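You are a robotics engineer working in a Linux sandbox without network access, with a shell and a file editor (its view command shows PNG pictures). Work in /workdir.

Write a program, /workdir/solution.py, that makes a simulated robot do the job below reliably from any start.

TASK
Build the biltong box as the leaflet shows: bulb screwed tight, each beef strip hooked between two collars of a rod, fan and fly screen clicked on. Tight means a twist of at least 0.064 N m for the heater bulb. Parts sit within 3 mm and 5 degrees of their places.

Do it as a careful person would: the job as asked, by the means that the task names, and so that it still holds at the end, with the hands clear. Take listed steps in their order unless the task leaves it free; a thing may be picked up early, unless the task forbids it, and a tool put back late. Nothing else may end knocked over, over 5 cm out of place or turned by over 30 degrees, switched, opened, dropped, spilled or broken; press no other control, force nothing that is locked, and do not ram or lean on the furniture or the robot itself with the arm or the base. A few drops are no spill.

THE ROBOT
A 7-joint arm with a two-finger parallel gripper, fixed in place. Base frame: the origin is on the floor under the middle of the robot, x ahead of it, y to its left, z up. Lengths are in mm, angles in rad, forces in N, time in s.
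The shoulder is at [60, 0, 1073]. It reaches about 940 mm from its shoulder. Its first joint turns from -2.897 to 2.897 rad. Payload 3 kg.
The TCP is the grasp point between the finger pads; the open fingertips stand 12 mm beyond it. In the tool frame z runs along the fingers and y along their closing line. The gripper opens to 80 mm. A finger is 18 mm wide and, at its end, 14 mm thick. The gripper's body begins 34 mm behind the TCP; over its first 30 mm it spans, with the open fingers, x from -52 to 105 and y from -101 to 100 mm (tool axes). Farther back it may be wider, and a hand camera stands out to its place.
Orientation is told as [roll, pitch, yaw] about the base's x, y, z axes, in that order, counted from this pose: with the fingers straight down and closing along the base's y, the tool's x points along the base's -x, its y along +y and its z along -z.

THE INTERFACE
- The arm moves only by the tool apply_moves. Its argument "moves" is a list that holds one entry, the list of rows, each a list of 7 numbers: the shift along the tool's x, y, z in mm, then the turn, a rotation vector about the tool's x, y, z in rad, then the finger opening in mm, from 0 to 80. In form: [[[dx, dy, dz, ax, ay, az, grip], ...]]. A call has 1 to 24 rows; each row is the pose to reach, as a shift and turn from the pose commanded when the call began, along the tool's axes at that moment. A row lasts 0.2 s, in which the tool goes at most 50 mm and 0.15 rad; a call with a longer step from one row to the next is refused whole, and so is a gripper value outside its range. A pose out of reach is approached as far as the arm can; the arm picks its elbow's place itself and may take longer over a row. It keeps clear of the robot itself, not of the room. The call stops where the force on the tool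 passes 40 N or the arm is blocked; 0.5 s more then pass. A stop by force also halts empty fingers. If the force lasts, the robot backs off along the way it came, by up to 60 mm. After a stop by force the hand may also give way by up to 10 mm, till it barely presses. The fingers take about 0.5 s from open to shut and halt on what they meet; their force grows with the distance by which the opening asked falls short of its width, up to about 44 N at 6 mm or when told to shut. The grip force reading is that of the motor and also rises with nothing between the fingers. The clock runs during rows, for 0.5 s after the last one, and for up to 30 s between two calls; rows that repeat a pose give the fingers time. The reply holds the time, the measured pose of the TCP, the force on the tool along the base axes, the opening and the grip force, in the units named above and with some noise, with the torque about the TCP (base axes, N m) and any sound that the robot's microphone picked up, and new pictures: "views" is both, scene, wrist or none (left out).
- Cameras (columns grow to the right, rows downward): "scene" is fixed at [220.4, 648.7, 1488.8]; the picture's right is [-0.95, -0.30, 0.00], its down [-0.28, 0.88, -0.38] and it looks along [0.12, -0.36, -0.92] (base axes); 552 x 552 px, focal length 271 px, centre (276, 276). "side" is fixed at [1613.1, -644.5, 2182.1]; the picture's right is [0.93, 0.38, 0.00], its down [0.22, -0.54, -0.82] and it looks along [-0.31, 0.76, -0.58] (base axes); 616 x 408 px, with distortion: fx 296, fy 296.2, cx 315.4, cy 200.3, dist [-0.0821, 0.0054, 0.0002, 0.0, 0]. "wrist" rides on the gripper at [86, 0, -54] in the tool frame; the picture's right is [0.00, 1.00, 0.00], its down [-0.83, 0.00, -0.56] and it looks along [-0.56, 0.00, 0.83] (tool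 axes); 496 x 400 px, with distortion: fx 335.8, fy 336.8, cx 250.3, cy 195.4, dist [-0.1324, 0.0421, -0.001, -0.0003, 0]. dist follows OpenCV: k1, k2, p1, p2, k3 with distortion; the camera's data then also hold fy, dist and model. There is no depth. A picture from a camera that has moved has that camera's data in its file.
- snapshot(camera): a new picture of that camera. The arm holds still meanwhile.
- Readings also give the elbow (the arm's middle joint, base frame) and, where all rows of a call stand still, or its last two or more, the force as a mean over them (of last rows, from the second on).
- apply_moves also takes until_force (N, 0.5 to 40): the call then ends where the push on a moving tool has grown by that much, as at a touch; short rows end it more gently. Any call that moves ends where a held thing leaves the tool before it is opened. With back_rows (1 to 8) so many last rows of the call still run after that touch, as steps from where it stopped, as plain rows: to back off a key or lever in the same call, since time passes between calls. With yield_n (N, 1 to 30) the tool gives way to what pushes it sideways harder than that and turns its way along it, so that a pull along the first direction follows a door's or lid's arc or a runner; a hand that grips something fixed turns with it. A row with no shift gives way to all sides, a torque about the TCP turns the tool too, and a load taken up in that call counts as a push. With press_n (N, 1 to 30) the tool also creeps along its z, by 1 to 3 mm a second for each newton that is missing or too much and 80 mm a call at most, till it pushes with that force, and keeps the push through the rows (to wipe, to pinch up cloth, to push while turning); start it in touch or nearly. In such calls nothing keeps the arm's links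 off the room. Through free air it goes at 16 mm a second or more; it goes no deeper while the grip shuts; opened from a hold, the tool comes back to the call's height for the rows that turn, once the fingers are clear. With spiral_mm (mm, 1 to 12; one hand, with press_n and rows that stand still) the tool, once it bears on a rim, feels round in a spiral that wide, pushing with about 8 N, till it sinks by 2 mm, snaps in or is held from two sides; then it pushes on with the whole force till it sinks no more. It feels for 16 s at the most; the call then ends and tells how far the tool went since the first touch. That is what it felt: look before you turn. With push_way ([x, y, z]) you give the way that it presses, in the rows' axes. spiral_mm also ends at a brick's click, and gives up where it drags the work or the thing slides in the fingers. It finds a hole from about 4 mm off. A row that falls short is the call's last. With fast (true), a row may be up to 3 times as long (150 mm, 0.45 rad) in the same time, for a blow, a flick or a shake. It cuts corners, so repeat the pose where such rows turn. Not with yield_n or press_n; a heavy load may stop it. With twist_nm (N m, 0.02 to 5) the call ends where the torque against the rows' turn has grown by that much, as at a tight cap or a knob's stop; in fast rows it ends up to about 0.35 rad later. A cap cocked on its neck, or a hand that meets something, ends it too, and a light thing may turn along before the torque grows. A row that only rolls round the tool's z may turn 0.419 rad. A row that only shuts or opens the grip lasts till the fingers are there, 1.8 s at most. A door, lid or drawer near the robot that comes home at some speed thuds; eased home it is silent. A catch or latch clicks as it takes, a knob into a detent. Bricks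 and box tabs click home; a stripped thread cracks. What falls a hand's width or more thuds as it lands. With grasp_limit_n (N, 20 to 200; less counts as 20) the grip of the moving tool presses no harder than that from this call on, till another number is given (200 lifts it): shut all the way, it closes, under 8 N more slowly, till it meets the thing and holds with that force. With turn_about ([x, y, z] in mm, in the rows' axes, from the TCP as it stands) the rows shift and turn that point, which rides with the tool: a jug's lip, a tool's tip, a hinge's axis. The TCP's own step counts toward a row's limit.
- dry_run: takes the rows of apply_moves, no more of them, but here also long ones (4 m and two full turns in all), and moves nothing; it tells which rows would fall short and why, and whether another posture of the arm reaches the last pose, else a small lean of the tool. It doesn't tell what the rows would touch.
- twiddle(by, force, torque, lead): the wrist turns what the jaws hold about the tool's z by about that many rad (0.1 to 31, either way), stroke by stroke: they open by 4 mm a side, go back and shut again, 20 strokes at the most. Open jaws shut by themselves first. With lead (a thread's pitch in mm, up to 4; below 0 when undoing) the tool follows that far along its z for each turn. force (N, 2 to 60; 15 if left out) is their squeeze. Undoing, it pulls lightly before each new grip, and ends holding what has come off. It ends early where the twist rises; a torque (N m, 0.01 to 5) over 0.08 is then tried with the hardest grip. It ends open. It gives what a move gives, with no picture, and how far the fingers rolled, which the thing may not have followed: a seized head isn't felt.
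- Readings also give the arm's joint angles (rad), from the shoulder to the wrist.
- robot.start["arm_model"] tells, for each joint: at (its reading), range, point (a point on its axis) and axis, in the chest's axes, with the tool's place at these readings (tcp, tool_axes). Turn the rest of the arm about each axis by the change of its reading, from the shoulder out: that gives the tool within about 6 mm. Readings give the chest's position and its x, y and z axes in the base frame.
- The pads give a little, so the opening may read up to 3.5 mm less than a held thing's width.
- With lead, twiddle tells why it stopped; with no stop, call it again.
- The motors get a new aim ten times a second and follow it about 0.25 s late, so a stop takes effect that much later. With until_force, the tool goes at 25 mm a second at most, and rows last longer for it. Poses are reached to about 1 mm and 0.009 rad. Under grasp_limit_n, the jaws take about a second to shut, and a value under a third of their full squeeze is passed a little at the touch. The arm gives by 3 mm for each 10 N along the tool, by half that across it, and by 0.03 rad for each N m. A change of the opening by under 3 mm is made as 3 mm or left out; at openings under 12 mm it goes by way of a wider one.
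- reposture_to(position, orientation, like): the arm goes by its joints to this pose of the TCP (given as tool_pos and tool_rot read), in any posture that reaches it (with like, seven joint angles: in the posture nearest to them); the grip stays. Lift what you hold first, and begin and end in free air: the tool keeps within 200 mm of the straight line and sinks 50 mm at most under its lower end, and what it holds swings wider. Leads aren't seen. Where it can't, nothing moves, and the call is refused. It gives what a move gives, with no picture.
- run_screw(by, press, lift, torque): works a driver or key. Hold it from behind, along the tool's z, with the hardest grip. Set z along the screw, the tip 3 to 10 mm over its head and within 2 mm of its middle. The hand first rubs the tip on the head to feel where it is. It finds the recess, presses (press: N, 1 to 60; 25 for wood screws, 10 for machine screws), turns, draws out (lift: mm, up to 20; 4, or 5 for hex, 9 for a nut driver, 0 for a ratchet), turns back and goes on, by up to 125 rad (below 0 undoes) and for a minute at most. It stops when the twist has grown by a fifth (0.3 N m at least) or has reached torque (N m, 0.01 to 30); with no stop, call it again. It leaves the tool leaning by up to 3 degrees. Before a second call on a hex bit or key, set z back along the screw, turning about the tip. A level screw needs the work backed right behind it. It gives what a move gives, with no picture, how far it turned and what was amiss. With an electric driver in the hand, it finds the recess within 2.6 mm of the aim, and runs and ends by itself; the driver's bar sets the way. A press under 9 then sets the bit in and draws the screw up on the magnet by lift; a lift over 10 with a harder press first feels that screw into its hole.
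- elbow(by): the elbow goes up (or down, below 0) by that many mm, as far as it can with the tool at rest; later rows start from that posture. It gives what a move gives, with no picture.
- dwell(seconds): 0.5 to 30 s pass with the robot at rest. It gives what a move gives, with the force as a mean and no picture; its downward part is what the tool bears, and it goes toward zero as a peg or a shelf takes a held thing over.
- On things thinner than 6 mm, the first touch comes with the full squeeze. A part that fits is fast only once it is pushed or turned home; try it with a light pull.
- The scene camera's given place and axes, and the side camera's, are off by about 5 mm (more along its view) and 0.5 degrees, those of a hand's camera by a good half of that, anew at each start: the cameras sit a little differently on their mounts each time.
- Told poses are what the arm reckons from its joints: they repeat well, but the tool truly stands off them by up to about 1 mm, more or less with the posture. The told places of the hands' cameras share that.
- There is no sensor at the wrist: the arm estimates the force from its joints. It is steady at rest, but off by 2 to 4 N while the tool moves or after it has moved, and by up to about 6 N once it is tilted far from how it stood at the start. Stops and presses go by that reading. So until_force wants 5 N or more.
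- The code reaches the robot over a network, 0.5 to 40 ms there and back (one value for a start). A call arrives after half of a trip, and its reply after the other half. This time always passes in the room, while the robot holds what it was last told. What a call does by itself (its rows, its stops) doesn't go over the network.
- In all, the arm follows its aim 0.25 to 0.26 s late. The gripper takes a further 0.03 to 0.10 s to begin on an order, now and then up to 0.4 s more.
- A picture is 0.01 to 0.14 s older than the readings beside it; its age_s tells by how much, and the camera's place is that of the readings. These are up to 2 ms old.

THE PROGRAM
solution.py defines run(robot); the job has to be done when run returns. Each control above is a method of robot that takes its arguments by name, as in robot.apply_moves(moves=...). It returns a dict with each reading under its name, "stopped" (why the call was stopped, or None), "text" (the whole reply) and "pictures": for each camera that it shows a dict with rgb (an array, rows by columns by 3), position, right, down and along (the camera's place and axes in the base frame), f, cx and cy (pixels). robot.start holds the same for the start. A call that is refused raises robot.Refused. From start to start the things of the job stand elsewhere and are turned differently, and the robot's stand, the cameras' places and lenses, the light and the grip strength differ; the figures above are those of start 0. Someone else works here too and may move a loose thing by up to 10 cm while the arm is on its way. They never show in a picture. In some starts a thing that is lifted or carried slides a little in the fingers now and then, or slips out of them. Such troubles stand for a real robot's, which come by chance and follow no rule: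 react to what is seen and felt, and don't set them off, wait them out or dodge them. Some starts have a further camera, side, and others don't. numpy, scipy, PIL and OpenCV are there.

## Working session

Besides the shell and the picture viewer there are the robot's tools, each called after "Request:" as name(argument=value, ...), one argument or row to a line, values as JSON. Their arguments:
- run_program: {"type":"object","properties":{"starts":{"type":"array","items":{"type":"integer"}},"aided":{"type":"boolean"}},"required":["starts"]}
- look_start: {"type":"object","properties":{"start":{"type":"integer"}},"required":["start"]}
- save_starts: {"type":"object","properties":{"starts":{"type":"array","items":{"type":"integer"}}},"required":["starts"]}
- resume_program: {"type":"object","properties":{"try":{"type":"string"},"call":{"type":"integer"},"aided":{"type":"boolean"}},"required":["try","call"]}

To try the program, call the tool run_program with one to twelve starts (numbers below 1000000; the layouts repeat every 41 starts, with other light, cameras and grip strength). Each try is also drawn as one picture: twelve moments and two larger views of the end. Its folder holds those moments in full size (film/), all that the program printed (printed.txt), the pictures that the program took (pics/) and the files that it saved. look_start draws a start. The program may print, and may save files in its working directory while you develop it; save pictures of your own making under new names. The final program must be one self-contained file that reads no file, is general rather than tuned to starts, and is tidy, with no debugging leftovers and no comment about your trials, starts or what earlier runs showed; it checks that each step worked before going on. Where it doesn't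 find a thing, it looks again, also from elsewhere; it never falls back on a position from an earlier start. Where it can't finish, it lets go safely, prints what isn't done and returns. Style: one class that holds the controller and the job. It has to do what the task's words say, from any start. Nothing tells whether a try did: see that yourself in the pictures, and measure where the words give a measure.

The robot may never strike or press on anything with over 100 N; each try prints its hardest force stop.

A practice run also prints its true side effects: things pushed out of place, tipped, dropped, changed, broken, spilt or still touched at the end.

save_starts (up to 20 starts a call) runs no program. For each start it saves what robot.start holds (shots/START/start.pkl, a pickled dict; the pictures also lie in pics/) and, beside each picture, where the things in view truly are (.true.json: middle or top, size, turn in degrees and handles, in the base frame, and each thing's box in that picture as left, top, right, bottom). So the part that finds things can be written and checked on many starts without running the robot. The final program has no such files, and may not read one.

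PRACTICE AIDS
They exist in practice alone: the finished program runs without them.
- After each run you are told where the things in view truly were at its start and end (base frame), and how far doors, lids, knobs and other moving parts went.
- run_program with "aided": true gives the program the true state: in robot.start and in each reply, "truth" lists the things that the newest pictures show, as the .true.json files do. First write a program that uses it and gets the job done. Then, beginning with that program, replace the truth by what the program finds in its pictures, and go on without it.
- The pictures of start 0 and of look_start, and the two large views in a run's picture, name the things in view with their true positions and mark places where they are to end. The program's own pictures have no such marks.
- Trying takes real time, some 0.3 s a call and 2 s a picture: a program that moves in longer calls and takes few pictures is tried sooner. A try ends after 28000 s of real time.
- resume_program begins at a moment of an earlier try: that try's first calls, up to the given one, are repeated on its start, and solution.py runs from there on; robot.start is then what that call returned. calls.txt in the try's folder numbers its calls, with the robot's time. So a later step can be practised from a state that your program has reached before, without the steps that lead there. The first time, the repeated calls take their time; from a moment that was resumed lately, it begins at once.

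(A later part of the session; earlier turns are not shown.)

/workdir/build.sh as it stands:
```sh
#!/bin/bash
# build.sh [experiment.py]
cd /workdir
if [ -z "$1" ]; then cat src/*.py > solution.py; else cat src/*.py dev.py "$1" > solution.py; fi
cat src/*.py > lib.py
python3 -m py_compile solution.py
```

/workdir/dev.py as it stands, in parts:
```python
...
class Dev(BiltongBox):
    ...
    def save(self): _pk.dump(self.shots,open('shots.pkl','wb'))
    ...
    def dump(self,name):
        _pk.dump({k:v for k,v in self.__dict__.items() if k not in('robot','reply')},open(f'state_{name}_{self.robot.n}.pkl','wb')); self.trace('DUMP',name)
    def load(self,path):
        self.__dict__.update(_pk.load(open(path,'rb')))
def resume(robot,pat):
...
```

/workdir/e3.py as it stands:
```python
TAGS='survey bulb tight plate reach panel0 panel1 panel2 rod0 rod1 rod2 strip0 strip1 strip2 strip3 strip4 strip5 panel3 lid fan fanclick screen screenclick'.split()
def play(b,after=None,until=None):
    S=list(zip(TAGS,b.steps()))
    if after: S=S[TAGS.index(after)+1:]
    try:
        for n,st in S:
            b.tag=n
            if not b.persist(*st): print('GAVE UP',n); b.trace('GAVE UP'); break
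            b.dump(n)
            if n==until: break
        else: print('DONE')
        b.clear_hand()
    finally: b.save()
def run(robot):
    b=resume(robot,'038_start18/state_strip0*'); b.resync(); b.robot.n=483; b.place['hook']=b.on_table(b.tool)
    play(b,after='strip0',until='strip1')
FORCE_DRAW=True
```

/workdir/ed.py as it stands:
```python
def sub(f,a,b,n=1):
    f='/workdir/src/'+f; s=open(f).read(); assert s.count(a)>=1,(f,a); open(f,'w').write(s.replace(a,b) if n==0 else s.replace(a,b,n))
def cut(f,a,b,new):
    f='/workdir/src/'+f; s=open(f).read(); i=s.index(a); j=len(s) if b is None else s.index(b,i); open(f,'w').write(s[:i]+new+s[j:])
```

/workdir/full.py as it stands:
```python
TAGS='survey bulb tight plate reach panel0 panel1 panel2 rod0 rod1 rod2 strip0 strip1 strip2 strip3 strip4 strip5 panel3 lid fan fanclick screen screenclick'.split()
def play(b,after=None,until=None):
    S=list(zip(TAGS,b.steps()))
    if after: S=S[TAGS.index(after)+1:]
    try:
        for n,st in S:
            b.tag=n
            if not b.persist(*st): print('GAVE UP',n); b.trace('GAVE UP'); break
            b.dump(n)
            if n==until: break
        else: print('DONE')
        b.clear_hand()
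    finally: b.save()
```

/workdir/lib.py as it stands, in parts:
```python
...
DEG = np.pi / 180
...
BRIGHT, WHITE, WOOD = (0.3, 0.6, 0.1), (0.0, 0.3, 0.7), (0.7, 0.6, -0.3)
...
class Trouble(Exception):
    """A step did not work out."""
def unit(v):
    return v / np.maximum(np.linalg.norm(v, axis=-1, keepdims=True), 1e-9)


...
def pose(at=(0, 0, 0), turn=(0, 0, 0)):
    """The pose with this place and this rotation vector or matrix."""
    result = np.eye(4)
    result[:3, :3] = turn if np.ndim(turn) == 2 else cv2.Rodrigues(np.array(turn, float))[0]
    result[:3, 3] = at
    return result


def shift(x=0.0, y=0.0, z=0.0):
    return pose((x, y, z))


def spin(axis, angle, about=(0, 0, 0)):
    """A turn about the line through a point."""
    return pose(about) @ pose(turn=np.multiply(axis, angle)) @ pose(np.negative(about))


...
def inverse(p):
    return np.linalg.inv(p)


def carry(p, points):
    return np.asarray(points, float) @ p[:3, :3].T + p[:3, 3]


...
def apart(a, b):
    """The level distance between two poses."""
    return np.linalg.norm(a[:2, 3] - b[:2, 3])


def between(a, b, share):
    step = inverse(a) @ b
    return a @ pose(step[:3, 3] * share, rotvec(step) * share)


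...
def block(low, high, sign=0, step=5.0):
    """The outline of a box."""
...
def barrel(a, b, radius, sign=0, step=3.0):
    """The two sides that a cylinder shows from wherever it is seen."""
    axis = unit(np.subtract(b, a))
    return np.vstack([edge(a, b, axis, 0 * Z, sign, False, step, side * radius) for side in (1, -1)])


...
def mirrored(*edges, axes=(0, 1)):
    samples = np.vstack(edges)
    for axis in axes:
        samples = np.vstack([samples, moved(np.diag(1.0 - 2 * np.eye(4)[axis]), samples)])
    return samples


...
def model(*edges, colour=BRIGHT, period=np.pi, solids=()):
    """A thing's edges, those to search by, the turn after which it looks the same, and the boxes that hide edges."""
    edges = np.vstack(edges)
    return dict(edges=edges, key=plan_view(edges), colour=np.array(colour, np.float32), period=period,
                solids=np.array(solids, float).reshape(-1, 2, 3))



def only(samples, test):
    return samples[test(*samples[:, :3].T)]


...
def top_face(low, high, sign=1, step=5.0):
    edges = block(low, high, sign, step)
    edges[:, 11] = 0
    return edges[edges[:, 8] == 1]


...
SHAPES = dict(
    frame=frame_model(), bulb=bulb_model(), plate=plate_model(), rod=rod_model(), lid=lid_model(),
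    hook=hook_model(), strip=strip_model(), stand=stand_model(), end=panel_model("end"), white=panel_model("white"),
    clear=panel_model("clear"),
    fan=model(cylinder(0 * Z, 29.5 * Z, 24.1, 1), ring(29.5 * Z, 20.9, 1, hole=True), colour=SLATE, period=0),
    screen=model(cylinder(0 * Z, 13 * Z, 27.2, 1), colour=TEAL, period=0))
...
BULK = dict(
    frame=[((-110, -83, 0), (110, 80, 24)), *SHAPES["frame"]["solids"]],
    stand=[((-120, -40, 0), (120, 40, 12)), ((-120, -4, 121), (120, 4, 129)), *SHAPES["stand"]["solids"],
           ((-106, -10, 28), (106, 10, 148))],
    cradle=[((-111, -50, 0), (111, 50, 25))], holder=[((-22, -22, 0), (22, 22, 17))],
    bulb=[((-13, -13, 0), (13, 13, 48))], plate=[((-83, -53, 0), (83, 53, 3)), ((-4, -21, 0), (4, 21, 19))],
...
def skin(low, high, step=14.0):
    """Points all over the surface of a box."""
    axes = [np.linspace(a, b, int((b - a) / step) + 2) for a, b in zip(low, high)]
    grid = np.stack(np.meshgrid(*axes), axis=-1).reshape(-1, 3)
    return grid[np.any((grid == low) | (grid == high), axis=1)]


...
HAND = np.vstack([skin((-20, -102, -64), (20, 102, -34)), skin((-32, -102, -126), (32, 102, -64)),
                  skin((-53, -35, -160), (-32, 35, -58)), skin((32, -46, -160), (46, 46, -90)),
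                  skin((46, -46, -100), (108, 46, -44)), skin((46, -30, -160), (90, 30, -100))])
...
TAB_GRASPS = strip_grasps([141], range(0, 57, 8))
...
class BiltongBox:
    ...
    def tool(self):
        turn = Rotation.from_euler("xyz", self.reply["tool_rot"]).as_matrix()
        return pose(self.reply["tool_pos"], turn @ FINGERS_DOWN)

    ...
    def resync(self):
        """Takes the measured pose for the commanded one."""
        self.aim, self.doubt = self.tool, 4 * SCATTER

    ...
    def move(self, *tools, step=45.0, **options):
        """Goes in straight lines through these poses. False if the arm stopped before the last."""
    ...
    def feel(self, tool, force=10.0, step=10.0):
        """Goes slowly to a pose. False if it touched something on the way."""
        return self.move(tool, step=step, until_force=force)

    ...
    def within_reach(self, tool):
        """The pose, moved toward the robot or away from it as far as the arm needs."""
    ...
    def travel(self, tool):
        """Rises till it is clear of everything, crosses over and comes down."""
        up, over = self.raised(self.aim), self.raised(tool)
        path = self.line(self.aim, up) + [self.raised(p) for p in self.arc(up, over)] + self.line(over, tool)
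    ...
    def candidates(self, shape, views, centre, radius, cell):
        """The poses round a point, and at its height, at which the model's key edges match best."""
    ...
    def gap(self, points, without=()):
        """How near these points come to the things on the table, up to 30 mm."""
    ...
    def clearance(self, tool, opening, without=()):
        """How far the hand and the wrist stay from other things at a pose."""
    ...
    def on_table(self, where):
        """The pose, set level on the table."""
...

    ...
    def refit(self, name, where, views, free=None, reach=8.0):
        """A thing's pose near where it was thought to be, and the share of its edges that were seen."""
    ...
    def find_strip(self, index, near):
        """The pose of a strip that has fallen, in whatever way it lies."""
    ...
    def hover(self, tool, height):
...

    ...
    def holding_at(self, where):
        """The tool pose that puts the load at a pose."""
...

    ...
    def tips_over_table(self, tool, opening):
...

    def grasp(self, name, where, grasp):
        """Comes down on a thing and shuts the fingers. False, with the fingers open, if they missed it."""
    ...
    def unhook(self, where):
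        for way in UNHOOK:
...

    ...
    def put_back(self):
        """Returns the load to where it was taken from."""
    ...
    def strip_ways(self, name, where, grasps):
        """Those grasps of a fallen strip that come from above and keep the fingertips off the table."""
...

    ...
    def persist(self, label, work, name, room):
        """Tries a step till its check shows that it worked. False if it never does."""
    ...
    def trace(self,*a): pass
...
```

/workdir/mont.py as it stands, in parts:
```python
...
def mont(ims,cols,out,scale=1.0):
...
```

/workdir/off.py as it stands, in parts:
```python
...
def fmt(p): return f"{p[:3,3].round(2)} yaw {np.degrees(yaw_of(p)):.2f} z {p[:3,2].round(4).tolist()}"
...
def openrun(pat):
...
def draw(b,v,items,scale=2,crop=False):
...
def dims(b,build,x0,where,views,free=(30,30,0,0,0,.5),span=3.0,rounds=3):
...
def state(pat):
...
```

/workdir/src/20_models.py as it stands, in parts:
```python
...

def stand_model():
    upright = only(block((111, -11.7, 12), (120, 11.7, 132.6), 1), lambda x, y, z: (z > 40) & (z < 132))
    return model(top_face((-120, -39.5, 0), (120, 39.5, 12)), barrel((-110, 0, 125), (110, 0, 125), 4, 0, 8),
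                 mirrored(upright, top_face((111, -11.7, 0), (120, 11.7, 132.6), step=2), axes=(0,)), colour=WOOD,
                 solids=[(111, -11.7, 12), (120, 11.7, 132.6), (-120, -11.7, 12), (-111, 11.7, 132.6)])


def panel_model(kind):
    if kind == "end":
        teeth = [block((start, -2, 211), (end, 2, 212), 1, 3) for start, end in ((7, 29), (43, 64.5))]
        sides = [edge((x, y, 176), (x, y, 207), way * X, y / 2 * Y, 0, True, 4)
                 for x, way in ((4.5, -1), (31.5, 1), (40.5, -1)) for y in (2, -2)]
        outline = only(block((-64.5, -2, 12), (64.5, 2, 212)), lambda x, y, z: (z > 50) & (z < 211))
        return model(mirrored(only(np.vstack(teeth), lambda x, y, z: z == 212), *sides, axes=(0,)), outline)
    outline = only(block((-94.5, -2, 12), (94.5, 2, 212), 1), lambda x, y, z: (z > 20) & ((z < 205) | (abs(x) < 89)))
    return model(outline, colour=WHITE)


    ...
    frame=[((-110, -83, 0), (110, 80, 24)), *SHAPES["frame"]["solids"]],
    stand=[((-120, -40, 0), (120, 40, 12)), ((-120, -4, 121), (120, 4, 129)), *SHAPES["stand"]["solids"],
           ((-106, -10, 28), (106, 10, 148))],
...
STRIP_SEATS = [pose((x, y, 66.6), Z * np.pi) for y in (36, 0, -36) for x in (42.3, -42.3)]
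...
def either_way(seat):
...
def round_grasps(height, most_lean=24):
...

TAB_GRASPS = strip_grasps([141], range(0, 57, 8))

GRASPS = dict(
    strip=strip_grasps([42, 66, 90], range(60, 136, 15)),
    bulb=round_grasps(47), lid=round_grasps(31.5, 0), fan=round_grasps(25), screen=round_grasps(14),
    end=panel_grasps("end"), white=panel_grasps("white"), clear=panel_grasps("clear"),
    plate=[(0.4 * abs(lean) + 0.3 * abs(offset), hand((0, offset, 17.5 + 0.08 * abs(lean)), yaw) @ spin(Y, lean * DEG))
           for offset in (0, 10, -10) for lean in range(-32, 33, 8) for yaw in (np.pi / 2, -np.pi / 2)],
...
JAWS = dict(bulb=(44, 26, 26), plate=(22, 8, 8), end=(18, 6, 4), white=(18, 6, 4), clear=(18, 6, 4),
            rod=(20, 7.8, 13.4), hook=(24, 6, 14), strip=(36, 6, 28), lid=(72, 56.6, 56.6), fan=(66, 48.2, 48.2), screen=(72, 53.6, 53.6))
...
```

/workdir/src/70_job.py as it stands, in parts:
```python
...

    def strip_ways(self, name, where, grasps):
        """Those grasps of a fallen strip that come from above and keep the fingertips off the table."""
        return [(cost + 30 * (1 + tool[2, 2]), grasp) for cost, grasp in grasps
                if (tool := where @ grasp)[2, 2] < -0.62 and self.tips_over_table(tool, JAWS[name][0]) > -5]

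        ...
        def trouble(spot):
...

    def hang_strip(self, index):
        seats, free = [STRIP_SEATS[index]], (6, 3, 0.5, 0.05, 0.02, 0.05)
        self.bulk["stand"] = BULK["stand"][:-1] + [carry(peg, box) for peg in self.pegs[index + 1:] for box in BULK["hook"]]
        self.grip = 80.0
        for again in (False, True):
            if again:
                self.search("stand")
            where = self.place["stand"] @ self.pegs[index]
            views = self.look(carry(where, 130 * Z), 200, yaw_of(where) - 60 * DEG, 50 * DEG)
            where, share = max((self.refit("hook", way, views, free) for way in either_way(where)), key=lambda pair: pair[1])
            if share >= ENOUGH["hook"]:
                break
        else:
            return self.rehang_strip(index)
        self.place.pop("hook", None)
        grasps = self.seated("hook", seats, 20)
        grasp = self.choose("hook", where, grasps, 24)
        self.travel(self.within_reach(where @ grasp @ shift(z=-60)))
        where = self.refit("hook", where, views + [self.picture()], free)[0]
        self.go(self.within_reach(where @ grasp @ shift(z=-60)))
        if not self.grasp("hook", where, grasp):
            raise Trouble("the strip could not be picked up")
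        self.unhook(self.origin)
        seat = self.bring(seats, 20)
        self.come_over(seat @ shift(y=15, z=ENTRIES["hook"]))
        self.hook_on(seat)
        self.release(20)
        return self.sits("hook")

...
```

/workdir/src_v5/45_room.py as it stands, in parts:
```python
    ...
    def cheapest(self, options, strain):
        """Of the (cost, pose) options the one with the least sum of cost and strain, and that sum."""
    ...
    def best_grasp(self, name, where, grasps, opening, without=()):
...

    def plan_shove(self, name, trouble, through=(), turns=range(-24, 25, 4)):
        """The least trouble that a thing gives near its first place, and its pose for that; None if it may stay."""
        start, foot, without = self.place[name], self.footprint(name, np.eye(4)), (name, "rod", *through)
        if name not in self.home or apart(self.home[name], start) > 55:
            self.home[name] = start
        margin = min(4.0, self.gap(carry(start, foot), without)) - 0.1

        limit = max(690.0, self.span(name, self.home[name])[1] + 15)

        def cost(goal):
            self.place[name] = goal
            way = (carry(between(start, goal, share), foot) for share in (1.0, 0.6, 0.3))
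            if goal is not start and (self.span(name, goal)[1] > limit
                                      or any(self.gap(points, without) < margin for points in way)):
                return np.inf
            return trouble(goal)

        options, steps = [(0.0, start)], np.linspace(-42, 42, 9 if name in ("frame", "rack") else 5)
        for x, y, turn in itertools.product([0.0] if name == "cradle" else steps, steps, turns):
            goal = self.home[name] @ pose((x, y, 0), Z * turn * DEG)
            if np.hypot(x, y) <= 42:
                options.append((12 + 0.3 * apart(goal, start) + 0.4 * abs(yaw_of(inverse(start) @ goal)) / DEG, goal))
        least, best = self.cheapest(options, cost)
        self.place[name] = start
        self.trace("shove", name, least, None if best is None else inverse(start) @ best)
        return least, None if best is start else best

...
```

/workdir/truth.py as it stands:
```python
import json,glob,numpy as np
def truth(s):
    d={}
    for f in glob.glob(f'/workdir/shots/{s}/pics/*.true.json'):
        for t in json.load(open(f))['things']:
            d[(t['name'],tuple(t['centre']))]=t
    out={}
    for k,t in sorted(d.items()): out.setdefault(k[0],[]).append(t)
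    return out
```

```bash
cd /workdir; grep -vE "\] (stand|frame|hook 0.[01]) " runs/041_start18/log.txt | cut -c1-260
```

```text
[486 p0] hook 0.09 [610.43 271.68 740.01] yaw 44.81 z [0.0034, 0.0025, 1.0]
[486 p0] hook 0.07 [609.44 270.71 740.  ] yaw -135.20 z [0.0021, 0.0003, 1.0]
[495 p3] hook 0.08 [610.61 270.82 740.01] yaw 44.72 z [0.0007, 0.0047, 1.0]
[495 p3] hook 0.12 [610.24 270.37 740.01] yaw -135.31 z [0.0004, 0.0049, 1.0]
[526 p13] strip 5 [0.76 0.76 0.46 0.46 0.67 0.68 0.42 0.73 0.37 0.34 0.23 0.32 0.35 0.35 0.25 0.33] [498.96 407.   748.88] [ 0.72  0.69 -0.03 -0.07  0.04 -1.   -0.69  0.72  0.08]
[526 p13] draw [64.67 26.79  0.  ] [514.1  391.14 766.06] yaw 160.00 z [-0.3822, 0.1391, -0.9135]
[529 p13] pressed z 26.6 F [-0.9  2.9  3.3] T [-0.32 -0.2   0.15] op 0.0 18.9 q3 -0.22 stopped in row 15: the force on th 
[530 p13] drawn z 26.2 F [-2.5  0.9  6.3] T [-0.2  -0.15 -0.05] op 0.0 19.6 q3 -0.22  
[561 p23] strip 5 [0.79 0.79 0.46 0.72 0.72 0.72 0.4  0.79 0.37 0.39 0.31 0.36 0.35 0.38 0.31 0.37] [562.35 432.13 748.56] [ 0.72  0.7  -0.02 -0.07  0.03 -1.   -0.69  0.72  0.07]
[567 p23] took strip z 16.6 F [0.9 0.3 1.5] T [0.09 0.12 0.08] op 22.0 18.5 q3 -0.47  
[568 p23] TROUBLE strip 2 there is no room to lay the strip down
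[576 p23] ELBOW [1.133, 0.148, -0.574, 1.728, 0.079, 1.293, -0.058]
[580 p24] hook 0.09 [610.8  271.   740.01] yaw 44.79 z [0.0008, 0.0057, 1.0]
[589 p27] hook 0.09 [610.38 270.84 740.  ] yaw 44.69 z [-0.0006, 0.0051, 1.0]
[620 p37] strip 5 [0.81 0.82 0.47 0.72 0.73 0.74 0.48 0.81 0.37 0.36 0.34 0.36 0.35 0.35 0.33 0.37] [562.4  432.05 748.81] [ 0.72  0.7  -0.02 -0.07  0.04 -1.   -0.69  0.72  0.08]
[620 p37] draw [49.5 49.5  0. ] [577.67 416.31 765.41] yaw 160.00 z [-0.259, 0.0943, -0.9613]
[623 p37] pressed z 26.0 F [-0.6  1.9  2.6] T [-0.06 -0.04  0.18] op 0.0 0.4 q3 -0.11 stopped in row 15: the force on th 
[624 p37] drawn z 25.9 F [-2.9  0.3  7.7] T [-0.22 -0.19  0.03] op 0.0 0.2 q3 -0.1  
[655 p47] strip 5 [0.81 0.81 0.48 0.69 0.72 0.73 0.42 0.79 0.36 0.34 0.23 0.34 0.36 0.34 0.22 0.35] [611.92 481.31 748.75] [ 0.72  0.69 -0.02 -0.07  0.04 -1.   -0.69  0.72  0.08]
[661 p47] took strip z 14.3 F [0.  0.9 0.9] T [0.08 0.17 0.15] op 21.2 18.1 q3 -0.36  
[662 p47] TROUBLE strip 2 there is no room to lay the strip down
[670 p47] ELBOW [0.949, 0.131, -0.323, 1.731, 0.04, 1.29, -0.03]
[674 p48] hook 0.07 [608.8  269.22 740.  ] yaw -135.42 z [-0.0033, 0.0039, 1.0]
[714 p61] strip 5 [0.8  0.8  0.46 0.7  0.71 0.72 0.42 0.79 0.36 0.39 0.24 0.34 0.35 0.36 0.24 0.35] [612.05 481.66 748.39] [ 0.72  0.69 -0.02 -0.07  0.04 -1.   -0.69  0.72  0.08]
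[714 p61] draw [ 49.5 -49.5   0. ] [641.74 450.72 762.74] yaw 20.00 z [-0.1308, -0.0476, -0.9903]
[716 p61] pressed z 23.8 F [0.8 2.9 2.2] T [-0.1   0.2   0.16] op 0.0 0.1 q3 0.17 stopped in row 16: the force on th 
[717 p61] drawn z 23.3 F [-1.2  2.8  6.6] T [-0.19  0.25  0.09] op 0.3 0.3 q3 0.16  
[749 p71] strip 5 [0.81 0.81 0.37 0.72 0.72 0.67 0.37 0.81 0.39 0.34 0.25 0.36 0.38 0.36 0.25 0.38] [658.86 432.7  748.36] [ 0.72  0.7  -0.02 -0.07  0.05 -1.   -0.69  0.71  0.08]
[754 p71] took strip z 14.2 F [-0.1  0.9  0.6] T [0.07 0.01 0.23] op 21.2 17.9 q3 -0.34  
[755 p71] TROUBLE strip 2 there is no room to lay the strip down
[763 p71] ELBOW [0.906, 0.133, -0.309, 1.728, 0.042, 1.29, -0.028]
[767 p72] hook 0.11 [543.36 202.37 740.03] yaw 44.96 z [0.0344, -0.0327, 0.9989]
[767 p72] hook 0.11 [543.36 202.36 740.03] yaw -135.04 z [0.0344, -0.0327, 0.9989]
[776 p75] hook 0.09 [612.92 264.75 740.  ] yaw 38.76 z [-0.0052, 0.0011, 1.0]
[807 p85] strip 5 [0.8  0.79 0.44 0.67 0.74 0.69 0.34 0.8  0.46 0.43 0.29 0.45 0.45 0.41 0.32 0.47] [659.59 432.66 748.97] [ 0.72  0.69 -0.02 -0.06  0.04 -1.   -0.69  0.72  0.08]
[807 p85] draw [-70.   0.   0.] [674.78 416.83 764.94] yaw 140.00 z [-0.1066, 0.0895, -0.9903]
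[810 p85] pressed z 24.7 F [0.7 1.3 1.9] T [-0.01  0.23  0.22] op 0.0 0.2 q3 -0.18 stopped in row 16: the force on th 
[811 p85] drawn z 24.2 F [-0.7  0.6  9.1] T [0.13 0.03 0.12] op 0.0 0.8 q3 -0.17  
[842 p95] strip 5 [0.81 0.81 0.47 0.74 0.73 0.74 0.42 0.81 0.35 0.35 0.24 0.36 0.33 0.35 0.25 0.36] [589.38 432.75 748.65] [ 0.72  0.69 -0.03 -0.07  0.04 -1.   -0.69  0.72  0.08]
[848 p95] took strip z 15.7 F [0.  0.4 1.1] T [0.11 0.06 0.1 ] op 21.2 17.6 q3 -0.27  
[849 p95] TROUBLE strip 2 there is no room to lay the strip down
[857 p95] ELBOW [0.773, 0.124, -0.18, 1.733, 0.026, 1.283, -0.019]
[861 p96] hook 0.09 [612.54 264.48 739.99] yaw 38.91 z [-0.0061, 0.0005, 1.0]
[870 p99] hook 0.11 [615.89 266.76 739.99] yaw -141.23 z [-0.0059, -0.0004, 1.0]
[901 p109] strip 5 [0.8  0.8  0.47 0.71 0.73 0.73 0.4  0.8  0.36 0.34 0.25 0.35 0.34 0.34 0.23 0.37] [590.19 432.66 748.36] [ 0.72  0.69 -0.02 -0.07  0.04 -1.   -0.69  0.72  0.08]
[901 p109] draw [49.5 49.5  0. ] [619.84 401.69 762.74] yaw 140.00 z [-0.1066, 0.0895, -0.9903]
[904 p109] pressed z 22.9 F [0.4 1.6 1.2] T [0.   0.19 0.26] op 0.0 0.0 q3 -0.19 stopped in row 15: the force on th 
[905 p109] drawn z 22.8 F [1.5 1.3 7. ] T [-0.16  0.    0.1 ] op 0.3 0.8 q3 -0.19  
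[936 p119] strip 5 [0.8  0.8  0.46 0.71 0.71 0.72 0.39 0.82 0.36 0.38 0.27 0.36 0.35 0.36 0.27 0.38] [634.3  475.47 748.41] [ 0.72  0.7   0.   -0.05  0.06 -1.   -0.69  0.72  0.08]
[942 p119] took strip z 13.6 F [0.5 2.  1.5] T [0.   0.17 0.13] op 21.2 17.6 q3 -0.31  
[943 p119] TROUBLE strip 2 there is no room to lay the strip down
[950 p119] GAVE UP
```

```bash
cd /workdir; grep -E "\] stand " runs/041_start18/log.txt | cut -c1-70 | awk '$4>0.42'; python3 mont.py 041_start18 49,50,51,72 0.8 4;  cat > t25.py <<'EOF'
from off import *
b=state('038_start18/state_strip0*'); b.bulk={**BULK,**{k:b.bulk[k] for k in ('frame','rack','lid')}}
middle = (b.place["frame"] + b.place["stand"])[:3, 3] / 2
print(middle)
for yaw in range(0,360,30):
    spot=pose(middle+(30,30,0),Z*yaw*DEG)@pose(10 * Z, Y * np.pi / 2) @ pose(-88 * Z, Z *np.pi / 2)
    W=b.strip_ways('hook',spot,TAB_GRASPS)
    print(yaw,round(b.gap(carry(spot, skin((-13, -9, 28), (13, 9, 148))))),len(W),[(round(b.gap(carry(spot@g,HAND))),round(b.clearance(spot@g,24))) for c,g in W[::2]])
EOF
python3 t25.py
```

```text
[492 p2] stand 0.57 [648.45 308.15 740.  ] yaw 44.70 z [0.0, 0.0, 1.0]
[492 p2] stand 0.49 [637.42 297.2  740.  ] yaw 44.66 z [0.0, 0.0, 1.0]
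[492 p2] stand 0.47 [607.01 267.14 740.  ] yaw 44.64 z [0.0, 0.0, 1.0]
[492 p2] stand 0.56 [581.1  241.55 740.  ] yaw 44.61 z [0.0, 0.0, 1.0]
[492 p2] stand 0.45 [618.07 278.07 740.  ] yaw 44.66 z [0.0, 0.0, 1.0]
[586 p26] stand 0.57 [648.35 308.28 740.  ] yaw 44.73 z [0.0, 0.0, 1.0
[586 p26] stand 0.5 [637.25 297.26 740.  ] yaw 44.67 z [0.0, 0.0, 1.0]
[586 p26] stand 0.5 [606.95 267.34 740.  ] yaw 44.64 z [0.0, 0.0, 1.0]
[586 p26] stand 0.44 [661.92 321.74 740.  ] yaw 44.69 z [0.0, 0.0, 1.0
[586 p26] stand 0.57 [580.98 241.62 740.  ] yaw 44.67 z [0.0, 0.0, 1.0
[586 p26] stand 0.44 [688.32 347.8  740.  ] yaw 44.68 z [0.0, 0.0, 1.0
[586 p26] stand 0.48 [617.75 278.02 740.  ] yaw 44.67 z [0.0, 0.0, 1.0
[680 p50] stand 0.59 [648.44 308.27 740.  ] yaw 44.72 z [0.0, 0.0, 1.0
[680 p50] stand 0.49 [637.37 297.29 740.  ] yaw 44.67 z [0.0, 0.0, 1.0
[680 p50] stand 0.49 [609.16 269.36 740.  ] yaw 44.67 z [0.0, 0.0, 1.0
[680 p50] stand 0.43 [675.05 334.58 740.  ] yaw 44.70 z [0.0, 0.0, 1.0
[680 p50] stand 0.44 [661.46 321.14 740.  ] yaw 44.69 z [0.0, 0.0, 1.0
[680 p50] stand 0.59 [581.12 241.64 740.  ] yaw 44.67 z [0.0, 0.0, 1.0
[680 p50] stand 0.46 [618.66 278.78 740.  ] yaw 44.69 z [0.0, 0.0, 1.0
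[773 p74] stand 0.65 [658.09 300.99 740.  ] yaw 38.78 z [0.0, 0.0, 1.0
[773 p74] stand 0.48 [637.39 284.41 740.  ] yaw 38.82 z [0.0, 0.0, 1.0
[773 p74] stand 0.45 [674.5  314.23 740.  ] yaw 38.77 z [0.0, 0.0, 1.0
[867 p98] stand 0.63 [661.5  303.24 740.  ] yaw 38.77 z [0.0, 0.0, 1.0
[867 p98] stand 0.51 [643.39 288.67 740.  ] yaw 38.70 z [0.0, 0.0, 1.0
[867 p98] stand 0.51 [607.26 259.74 740.  ] yaw 38.73 z [0.0, 0.0, 1.0
[867 p98] stand 0.44 [684.65 321.86 740.  ] yaw 38.78 z [0.0, 0.0, 1.0
[867 p98] stand 0.45 [672.77 312.31 740.  ] yaw 38.77 z [0.0, 0.0, 1.0
[867 p98] stand 0.47 [627.22 275.7  740.  ] yaw 38.75 z [0.0, 0.0, 1.0
[867 p98] stand 0.61 [583.95 241.04 740.  ] yaw 38.69 z [0.0, 0.0, 1.0
[533.03 422.5  739.95]
0 30 12 [(-10, -42), (-10, -10), (-10, -27), (-10, -10), (-9, -11), (-9, -9)]Traceback (most recent call last):
  File "/workdir/t25.py", line 8, in <module>
    print(yaw,round(b.gap(carry(spot, skin((-13, -9, 28), (13, 9, 148))))),len(W),[(round(b.gap(carry(spot@g,HAND))),round(b.clearance(spot@g,24))) for c,g in W[::2]])
                                                                                                                     ~~~~~^^^^^^^^^^^^^^^^^^^^^^^^
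OverflowError: cannot convert float infinity to integer
```

View /workdir/v/m.png

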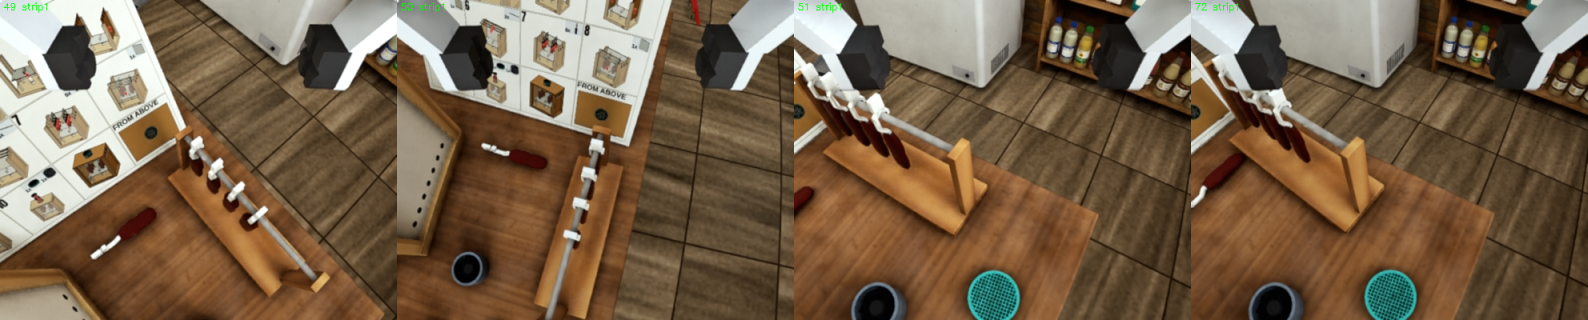

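```bash
cd /workdir; cat > t26.py <<'EOF'
from off import *
b,V,st=openrun('041_start18'); W=pose((648.4,308.2,740),Z*44.7*DEG)
ims=[draw(b,V[i],[(SHAPES['stand'],W)],2.2,640) for i in (49,50,0)]
mont(ims,3,'v/m.png',0.8)
EOF
python3 t26.py
```

```text
(no output)
```

View /workdir/v/m.png

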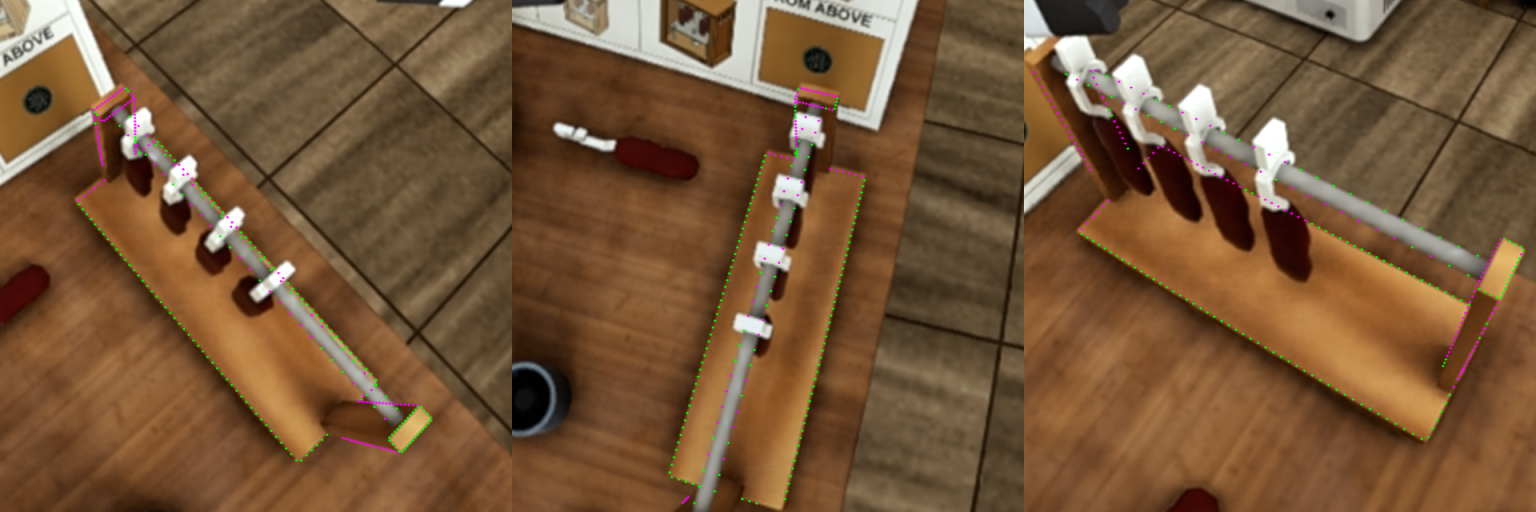

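```bash
cd /workdir; cat > t26.py <<'EOF'
from off import *
def build(L,W,H,a,c,w,h,dense=True):
    upright = only(block((a, -w, H), (c, w, h), 0, 4), lambda x, y, z: (z > 40) & (z < h-1))
    base=top_face((-L, -W, 0), (L, W, H),step=8); ends=only(top_face((-L, -W, 0), (L, W, H),step=2.5),lambda x,y,z:(abs(x)==L)&(abs(y)>w))
    return model(only(base,lambda x,y,z:abs(x)<L),ends, barrel((-110, 0, 125), (110, 0, 125), 4, 0, 16),
                 mirrored(upright, top_face((a, -w, 0), (c, w, h), step=2), axes=(0,)), colour=WOOD,
                 solids=[(a, -w, H), (c, w, h), (-c, -w, H), (-a, w, h)])
if __name__=='__main__':
  for run,idx in (('041_start18',(49,50,0,4,5,6,7,8)),('039_start16',(0,2,3,4,5,6,7))):
    b,V,st=openrun(run); W=V[0]['shot']['place']['stand']
    x,w,q=dims(b,build,(122,39.5,12,113,122,11.7,132.6),W,[V[i] for i in idx]); print(x,fmt(w),q)
EOF
python3 t26.py
```

```text
[121.86  39.7   10.86 113.12 121.8   11.62 132.72] [649.46 309.63 740.  ] yaw 44.69 z [0.0, 0.0, 1.0] 0.7993905535804977
[122.04  39.7   11.04 113.   121.7   11.78 132.8 ] [719.68 117.36 740.  ] yaw 42.97 z [0.0, 0.0, 1.0] 0.7138280832888414
```

```bash
cd /workdir; cat > /tmp/e.py <<'EOF'
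import sys; sys.path.insert(0,'/workdir')
from ed import *
cut('20_models.py','def stand_model():','def panel_model','''def stand_model():
    upright, base = ((113, -11.7, 11), (122, 11.7, 132.7)), ((-122, -39.7, 0), (122, 39.7, 11))
    end = [only(block(*upright, 0, 4), lambda x, y, z: (z > 40) & (z < 132)), top_face(*upright, step=2),
           only(top_face(*base, step=2), lambda x, y, z: (x == 122) & (abs(y) > 12))]
    return model(only(top_face(*base, step=9), lambda x, y, z: abs(x) < 122), mirrored(*end, axes=(0,)),
                 barrel((-110, 0, 125), (110, 0, 125), 4, 0, 16), colour=WOOD,
                 solids=[upright, ((-122, -11.7, 11), (-113, 11.7, 132.7))])


''')
sub('20_models.py','stand=[((-120, -40, 0), (120, 40, 12)), ((-120, -4, 121), (120, 4, 129))','stand=[((-122, -40, 0), (122, 40, 12)), ((-122, -4, 121), (122, 4, 129))')
EOF
python3 /tmp/e.py; ./build.sh e3.py; cat > t27.py <<'EOF'
from off import *
def test(b,views,c,r):
    F=sorted([b.refit('stand',g,views,None,4) for g in b.candidates(b.shapes['stand'],views,np.r_[c[:2],740],r,2.5)],key=lambda p:-p[1])
    return F[0][0],round(F[0][1],2),round(max([q for w,q in F if apart(w,F[0][0])>6]+[0]),2)
for d in sorted(glob.glob('runs/03[68]_start*')):
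    b,V,st=openrun(d[5:]); S=[v for v in V if v['tag']=='survey']
    T=np.mean([t['centre'] for t in pickle.load(open(f'shots/{st}/start.pkl','rb')).get('truth',[]) if 'beef' in t['name']] or [[0,0,0]],0)
    last=[v['shot']['place'] for v in V if 'stand' in v['shot']['place']][0]
    w,q,r=test(b,S[:1]+S[-5:],last['frame'][:3,3],480); print(st,q,r,(inverse(last['stand'])@w)[:2,3])
b,V,st=openrun('041_start18')
for i in (1,25,49,73,97): w,q,r=test(b,V[i:i+2],np.array([648,309]),170); print(q,r,w[:2,3])
EOF
python3 t27.py
```

```text
11 0.62 0.33 [ 2.17 -0.35]
13 0.68 0.3 [ 1.97 -0.26]
14 0.67 0.36 [ 2.   -0.52]
15 0.69 0.38 [ 2.51 -0.39]
16 0.61 0.41 [ 1.98 -2.3 ]
17 0.74 0.37 [ 2.45 -0.65]
18 0.71 0.41 [ 2.19 -0.01]
19 0.58 0.3 [ 2.29 -0.44]
7 0.67 0.39 [ 2.32 -0.34]
10 0.68 0.36 [ 2.24 -0.51]
14 0.68 0.36 [ 2.09 -0.52]
16 0.69 0.42 [ 1.98 -0.84]
18 0.69 0.43 [ 2.06 -0.08]
4 0.65 0.31 [ 1.77 -0.09]
5 0.7 0.44 [ 1.64 -0.1 ]
0.8 0.45 [649.79 309.32]
0.83 0.43 [649.69 309.31]
0.81 0.43 [649.8  309.38]
0.82 0.31 [659.68 302.23]
0.83 0.43 [660.14 302.02]
```

```bash
cd /workdir; cat > /tmp/e.py <<'EOF'
import sys; sys.path.insert(0,'/workdir')
from ed import *
sub('20_models.py','range(0, 57, 8))','range(0, 65, 8))')
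sub('45_room.py','''    def plan_shove(''','''    def among_things(self, point):
        """Whether a point lies within the ring of things, where there surely is table."""
        ring_of_things = cv2.convexHull(np.float32([where[:2, 3] for where in self.place.values()]))
        return cv2.pointPolygonTest(ring_of_things, tuple(map(float, point[:2])), True) > -25

    def plan_shove(''')
cut('70_job.py','    def strip_ways(','    def hang_strip(','''    def hang_strip_PLACEHOLDER''')
sub('70_job.py','''    def hang_strip_PLACEHOLDER''','')
open('/workdir/src/65_fallen.py','w').write('''
    # ------------------------------------------------------------------ picking up a fallen strip

    def strip_grasp(self, where, grasps, opening):
        """The cost of the best grasp that comes from above and keeps the fingertips off the table, and that grasp."""
        outward = unit((where[:3, 3] - self.shoulder) * [1, 1, 0])
        return self.best_grasp("strip", where, [
            (cost + 30 * (1 + tool[2, 2]), grasp) for cost, grasp in grasps
            if (tool := where @ grasp)[2, 2] < -0.62 and tool[:3, 2] @ outward > -0.45
            and self.tips_over_table(tool, opening) > -5], opening)

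    def pick_strip(self, name, where, grasp):
        """Takes a fallen strip and draws it out along its length if that points up."""
        self.grip = JAWS[name][0]
        self.travel(self.hover(where @ grasp, 50))
        if not self.grasp(name, where, grasp):
            raise Trouble("the fallen strip could not be picked up")
        if where[2, 2] > 0.96:
            self.unhook(self.origin)
        else:
            self.feel(self.within_reach(pose(60 * (where[:3, 2] if where[2, 2] > 0.3 else Z)) @ self.aim))

    def draw_strip_out(self, where, trouble):
        """Draws a strip that cannot be grasped out into the open, with the fingertips on its meat."""
        points = carry(where, skin((-8, -4, 28), (8, 4, 148)))
        margin = min(self.gap(points), 2.0) - 1.5
        touches = [(cost, pose(carry(where, height * Z)) @ touch)
                   for height in (45, 66, 87) for cost, touch in round_grasps(17, 40)]
        touches = sorted(((cost + self.strain(touch, 0), touch) for cost, touch in touches), key=lambda pair: pair[0])[:25]
        options = []
        for angle, length in itertools.product(np.arange(16) * np.pi / 8, (40, 70)):
            way = length * np.array([np.cos(angle), np.sin(angle), 0])
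            if all(self.gap(points + share * way) > margin for share in (0.2, 0.5, 0.8)):
                cost = trouble(pose(way) @ where) - self.gap(points + way) + 60 * (not self.among_things(points[0] + way))
                options += [(cost + extra, (touch, pose(way) @ touch)) for extra, touch in touches]
        stroke = self.cheapest(options, lambda ends: self.strain(ends[1], 0) + self.strain(between(*ends, 0.5), 0))[1]
        if stroke is None:
            raise Trouble("the fallen strip is out of reach")
        start, end = stroke
        self.trace("draw", start, end)
        self.grip = 0.0
        self.travel(self.hover(start, 25))
        self.feel(shift(z=-12) @ start, 5, 2)
        self.move(end @ inverse(start) @ self.aim, step=4, press_n=6, push_way=(-self.aim[2, :3]).tolist())
        self.st("drawn")
        self.resync()

    def lay_strip_free(self, trouble):
        """Lays the held strip flat on the table where its tab can be got at. Gives the place of its middle."""
        flat = min((pose(10 * Z, Y * np.pi / 2) @ spin(Z, k * np.pi / 2) @ shift(z=-88) for k in range(4)),
                   key=lambda lying: self.holding_at(lying)[2, 2])
        here, steps = self.on_table(self.tool)[:3, 3], range(-400, 401, 40)
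        spots = [(0.1 * np.hypot(x, y), pose(here + (x, y, 0), Z * yaw * DEG) @ flat)
                 for x, y in itertools.product(steps, steps) if self.among_things(here + (x, y, 0))
                 for yaw in range(0, 360, 30)]

        def cost(spot):
            if self.gap(carry(spot, skin((-13, -9, 28), (13, 9, 148)))) < 10:
                return np.inf
            strain = self.strain(self.holding_at(spot), JAWS["strip"][0])
            return strain if strain == np.inf else strain + trouble(spot)

        least, spot = self.cheapest(spots, cost)
        if spot is None:
            raise Trouble("there is no room to lay the strip down")
        self.trace("lay", least, carry(spot, 88 * Z), spot[:3, 2])
        self.origin = spot
        self.put_back()
        del self.place["strip"]
        return carry(spot, 88 * Z)

    def rehang_strip(self, index):
        """Finds a strip that has fallen and hangs it back on the stand. True if it hangs in its seat after all."""
        stand, peg = self.place["stand"], shift(x=max(37 * index - 110, -84))
        near = np.r_[(self.place.pop("hook", stand) + stand)[:2, 3] / 2, self.table + 40]
        self.place.pop("strip", None)

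        def best_peg(grasp):
            return self.cheapest([(0.0, way) for way in either_way(stand @ peg)],
                                 lambda way: self.strain(way @ grasp, 16, ("stand",), 55))

        by_tab = partial(self.strip_grasp, opening=JAWS["hook"][0],
                         grasps=[(cost + best_peg(grasp)[0], grasp) for cost, grasp in TAB_GRASPS])
        by_meat = partial(self.strip_grasp, grasps=GRASPS["strip"], opening=JAWS["strip"][0])
        for _ in range(4):
            where = self.find_strip(index, near)
            near = carry(where, 88 * Z)
            if np.linalg.norm(near - carry(self.place["frame"] @ STRIP_SEATS[index], 88 * Z)) < 5 and where[2, 2] > 0.98:
                return True
            if (grasp := by_tab(where)[1]) is not None:
                self.trace("by tab", by_tab(where)[0], grasp)
                self.pick_strip("hook", where, grasp)
                self.pegs[index], self.origin = peg, best_peg(grasp)[1]
                self.put_back()
                return False
            if (grasp := by_meat(where)[1]) is not None:
                self.pick_strip("strip", where, grasp)
                near = self.lay_strip_free(lambda spot: by_tab(spot)[0])
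            else:
                self.draw_strip_out(where, lambda spot: min(by_tab(spot)[0], by_meat(spot)[0] + 40, 120.0))
        raise Trouble("the fallen strip's tab is out of reach")
''')
EOF
python3 /tmp/e.py; cat full.py > e3.py; cat >> e3.py <<'EOF'
def run(robot):
    b=resume(robot,'038_start18/state_strip0*'); b.resync(); b.robot.n=483; b.place['hook']=b.on_table(b.tool)
    play(b,after='strip0',until='strip1')
EOF
./build.sh e3.py; sed -n '/def hang_strip/,/def put_on_lid/p' src/70_job.py | head -8
```

```text
    def hang_strip(self, index):
        seats, free = [STRIP_SEATS[index]], (6, 3, 0.5, 0.05, 0.02, 0.05)
        self.bulk["stand"] = BULK["stand"][:-1] + [carry(peg, box) for peg in self.pegs[index + 1:] for box in BULK["hook"]]
        self.grip = 80.0
        for again in (False, True):
            if again:
                self.search("stand")
            where = self.place["stand"] @ self.pegs[index]
```

Request:
resume_program(
  try="runs/038_start18",
  call=483,
  aided=true,
)

```text
start 18: the program ran to its end; ended at 1516 s after 224 calls; force stops 0; side effects: none; picture: runs/042_start18/film.png
truly, at the start (base frame, mm): biltong box frame middle [434.0, 557.0, 852.0], turned -130.0 degrees; drip plate middle [584.0, 423.0, 749.0], turned -127.0 degrees; notched end panel middle [323.0, 775.0, 852.0], turned -46.0 degrees; notched end panel middle [352.0, 803.0, 852.0], turned -46.0 degrees; clear front panel middle [380.0, 831.0, 852.0], turned -46.0 degrees; white back panel middle [409.0, 858.0, 852.0], turned -46.0 degrees; hanging rod middle [242.0, 404.0, 758.0], turned -37.0 degrees; hanging rod middle [264.0, 432.0, 758.0], turned -37.0 degrees; hanging rod middle [286.0, 461.0, 758.0], turned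 -37.0 degrees; hooked beef strip middle [584.0, 244.0, 828.0], turned 44.0 degrees; hooked beef strip middle [611.0, 269.0, 828.0], turned 44.0 degrees; hooked beef strip middle [637.0, 295.0, 828.0], turned 44.0 degrees; hooked beef strip middle [664.0, 321.0, 828.0], turned 44.0 degrees; hooked beef strip middle [690.0, 347.0, 828.0], turned 44.0 degrees; hooked beef strip middle [716.0, 373.0, 828.0], turned 44.0 degrees; biltong box lid middle [142.0, 746.0, 754.0], turned -56.0 degrees
truly, at the end (base frame, mm): biltong box frame middle [417.0, 536.0, 852.0], turned -129.0 degrees; drip plate middle [418.0, 535.0, 823.0], turned 51.0 degrees; notched end panel middle [355.0, 459.0, 864.0], turned -39.0 degrees; notched end panel middle [481.0, 612.0, 864.0], turned -39.0 degrees; clear front panel middle [374.0, 791.0, 852.0], turned -57.0 degrees; white back panel middle [472.0, 492.0, 864.0], turned -129.0 degrees; hanging rod middle [445.0, 513.0, 932.0], turned -129.0 degrees; hanging rod middle [419.0, 537.0, 932.0], turned -129.0 degrees; hanging rod middle [391.0, 560.0, 932.0], turned 51.0 degrees; hooked beef strip middle [419.0, 481.0, 895.0], turned 51.0 degrees; hooked beef strip middle [472.0, 546.0, 895.0], turned 51.0 degrees; hooked beef strip middle [637.0, 295.0, 828.0], turned 44.0 degrees; hooked beef strip middle [663.0, 321.0, 828.0], turned 44.0 degrees; hooked beef strip middle [690.0, 347.0, 828.0], turned 44.0 degrees; hooked beef strip middle [716.0, 373.0, 828.0], turned 44.0 degrees; biltong box lid middle [142.0, 746.0, 754.0], turned -56.0 degrees
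strip 2: the hook slipped out of the fingers
```

```bash
cd /workdir; grep -vE "\] (stand|frame|hook 0.[01]) " runs/042_start18/log.txt | cut -c1-230
```

```text
[486 p0] hook 0.09 [610.43 271.68 740.01] yaw 44.81 z [0.0034, 0.0025, 1.0]
[486 p0] hook 0.07 [609.44 270.71 740.  ] yaw -135.20 z [0.0021, 0.0003, 1.0]
[495 p3] hook 0.09 [612.07 272.29 740.  ] yaw 44.71 z [-0.0018, 0.0078, 1.0]
[495 p3] hook 0.07 [610.02 270.16 740.  ] yaw -135.38 z [-0.0041, 0.0041, 1.0]
[526 p13] strip 5 [0.75 0.75 0.46 0.46 0.67 0.67 0.42 0.72 0.36 0.35 0.22 0.32 0.37 0.38 0.2  0.37] [498.84 406.99 748.65] [ 0.72  0.69 -0.02 -0.06  0.04 -1.   -0.69  0.72  0.07]
[526 p13] draw [513.98 391.1  765.95] yaw 140.00 z [-0.3116, 0.2614, -0.9135] [550.93 406.41 765.95] yaw 140.00 z [-0.3116, 0.2614, -0.9135]
[531 p13] drawn z 26.3 F [-2.1  2.1  4.1] T [-0.37  0.    0.01] op 0.0 19.1 q3 -0.18  
[562 p23] strip 5 [0.8  0.81 0.47 0.72 0.72 0.73 0.41 0.81 0.34 0.32 0.26 0.34 0.33 0.32 0.21 0.35] [534.72 422.42 748.58] [ 0.72  0.69 -0.   -0.05  0.05 -1.   -0.69  0.72  0.07]
[568 p23] took strip z 15.5 F [-0.6  1.   0.5] T [-0.12 -0.07  0.2 ] op 22.0 17.7 q3 -0.43  
[569 p23] lay 89.44 [193.1 602.9 750. ] [-0.87 -0.5   0.  ]
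[606 p33] strip 5 [0.36 0.34 0.25 0.34 0.38 0.35 0.32 0.34 0.66 0.67 0.39 0.8  0.81 0.81 0.4  0.64] [193.4  605.04 748.76] [-0.5   0.87  0.   -0.06 -0.03 -1.   -0.86 -0.5   0.07]
[606 p33] by tab 33.25 [ -0.    -5.35 139.16] yaw 90.00 z [0.0, 0.8988, -0.4384]
[611 p33] took hook z 17.9 F [ 0.3 -0.9  0.4] T [0.12 0.21 0.26] op 5.2 31.8 q3 -0.45  
[613 p33] NOTE stopped in row 1: the held thing left the tool; the commanded pose is now the measured one 
[613 p33] TROUBLE strip 2 the hook slipped out of the fingers
[617 p34] hook 0.08 [601.21 261.53 740.01] yaw 44.75 z [0.0009, 0.01, 0.9999]
[617 p34] hook 0.06 [597.99 258.29 740.  ] yaw -135.45 z [-0.0036, 0.0045, 1.0]
[626 p37] hook 0.07 [601.13 261.39 740.01] yaw 44.72 z [0.0014, 0.0094, 1.0]
[626 p37] hook 0.07 [598.87 259.15 740.  ] yaw -135.39 z [-0.0022, 0.0056, 1.0]
[657 p47] strip 5 [0.34 0.31 0.29 0.34 0.36 0.32 0.3  0.33 0.68 0.68 0.47 0.82 0.82 0.82 0.52 0.55] [177.04 595.85 748.79] [-0.52  0.86  0.   -0.06 -0.04 -1.   -0.85 -0.52  0.07]
[657 p47] by tab 19.7 [ -0.    -3.6  142.75] yaw 90.00 z [0.0, 0.8988, -0.4384]
[662 p47] took hook z 16.3 F [ 0.6  0.2 -0.1] T [-0.04  0.19  0.14] op 5.2 31.5 q3 -0.52  
[668 p48] held hook 0.0 0.0 -0.88 1.8
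[668 p48] TRUE hook [0.5  0.15 0.41]
[673 p48] hung 0.33 z 142.9 F [-1.   0.6  1.5] T [-0.13 -0.01  0.16] op 5.2 31.7 q3 -0.84 stopped in row 9: the force on the 
[676 p48] ELBOW [1.344, 0.586, -1.513, 1.702, 0.59, 1.431, -0.389]
[680 p49] hook 0.85 [596.47 259.57 740.02] yaw 44.88 z [0.0082, -0.0035, 1.0]
[680 p49] hook 0.63 [597.95 258.05 739.99] yaw -135.06 z [-0.0004, 0.0053, 1.0]
[680 p49] chose hook 19.3 [  0.   0. 147.] yaw 180.00 z [0.0, 0.0, -1.0]
[683 p50] hook 0.76 [595.28 261.02 739.83] yaw 45.85 z [0.0208, -0.0161, 0.9997]
[687 p50] took hook z 146.9 F [1.  0.8 0.4] T [0.1  0.21 0.18] op 12.8 21.5 q3 0.18  
[693 p51] held hook 0.56 0.56 -0.39 0.99
[693 p51] TRUE hook [ 0.59 -0.62 -1.03]
[696 p52] held hook 0.47 0.51 2.92 -5.91
[696 p52] TRUE hook [ 0.48 -1.05 -0.43]
[701 p52] hung -0.03 z 213.6 F [-0.1  0.4  3.1] T [ 0.15 -0.09  0.25] op 12.8 21.1 q3 0.38 stopped in row 9: the force on the 
[706 p53] sits hook 0.6 [-0.36  1.94  0.63] yaw 0.29 z [-0.0016, -0.0096, 1.0]
[706 p53] DUMP strip1
```

```bash
cd /workdir; cat full.py > e3.py; cat >> e3.py <<'EOF'
def drops(b,N):
    S=dict(zip(TAGS,b.steps()))
    try:
        for k,n in enumerate(N):
            b.tag=f'strip{k}'; b.robot.drops=[('hook',n)] if n else []
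            ok=b.persist(*S[b.tag]); print(k,n,ok); b.dump(b.tag)
            if not ok: break
    finally: b.save()
def run(robot):
    drops(resume(robot,'038_start16/state_rod2*'),(2,6,10,14,17,20))
EOF
./build.sh e3.py; python3 - <<'EOF'
s=open('/workdir/S').read()
s=s.replace("        elif w[0]=='calibrated'","        elif w[0]=='strip': out.append(f'FOUND{w[1]}v{max(v):.2f}'+re.findall(r'\\[[^\\]]*\\]',t)[1].replace(' ',',').replace(',,',',')+'up'+t.split()[-1].strip(']')+f'p{m[2]}')\n        elif w[0] in('draw','lay','by'): out.append(w[0].upper()+(w[2] if w[0]=='by' else w[1] if w[0]=='lay' else ''))\n        elif w[0]=='calibrated'")
s=s.replace("t[:95].strip()","t.replace('stopped in ','').replace('; the commanded pose is now the measured one','')[:85].strip()")
open('/workdir/S','w').write(s)
EOF
```

```text
(no output)
```

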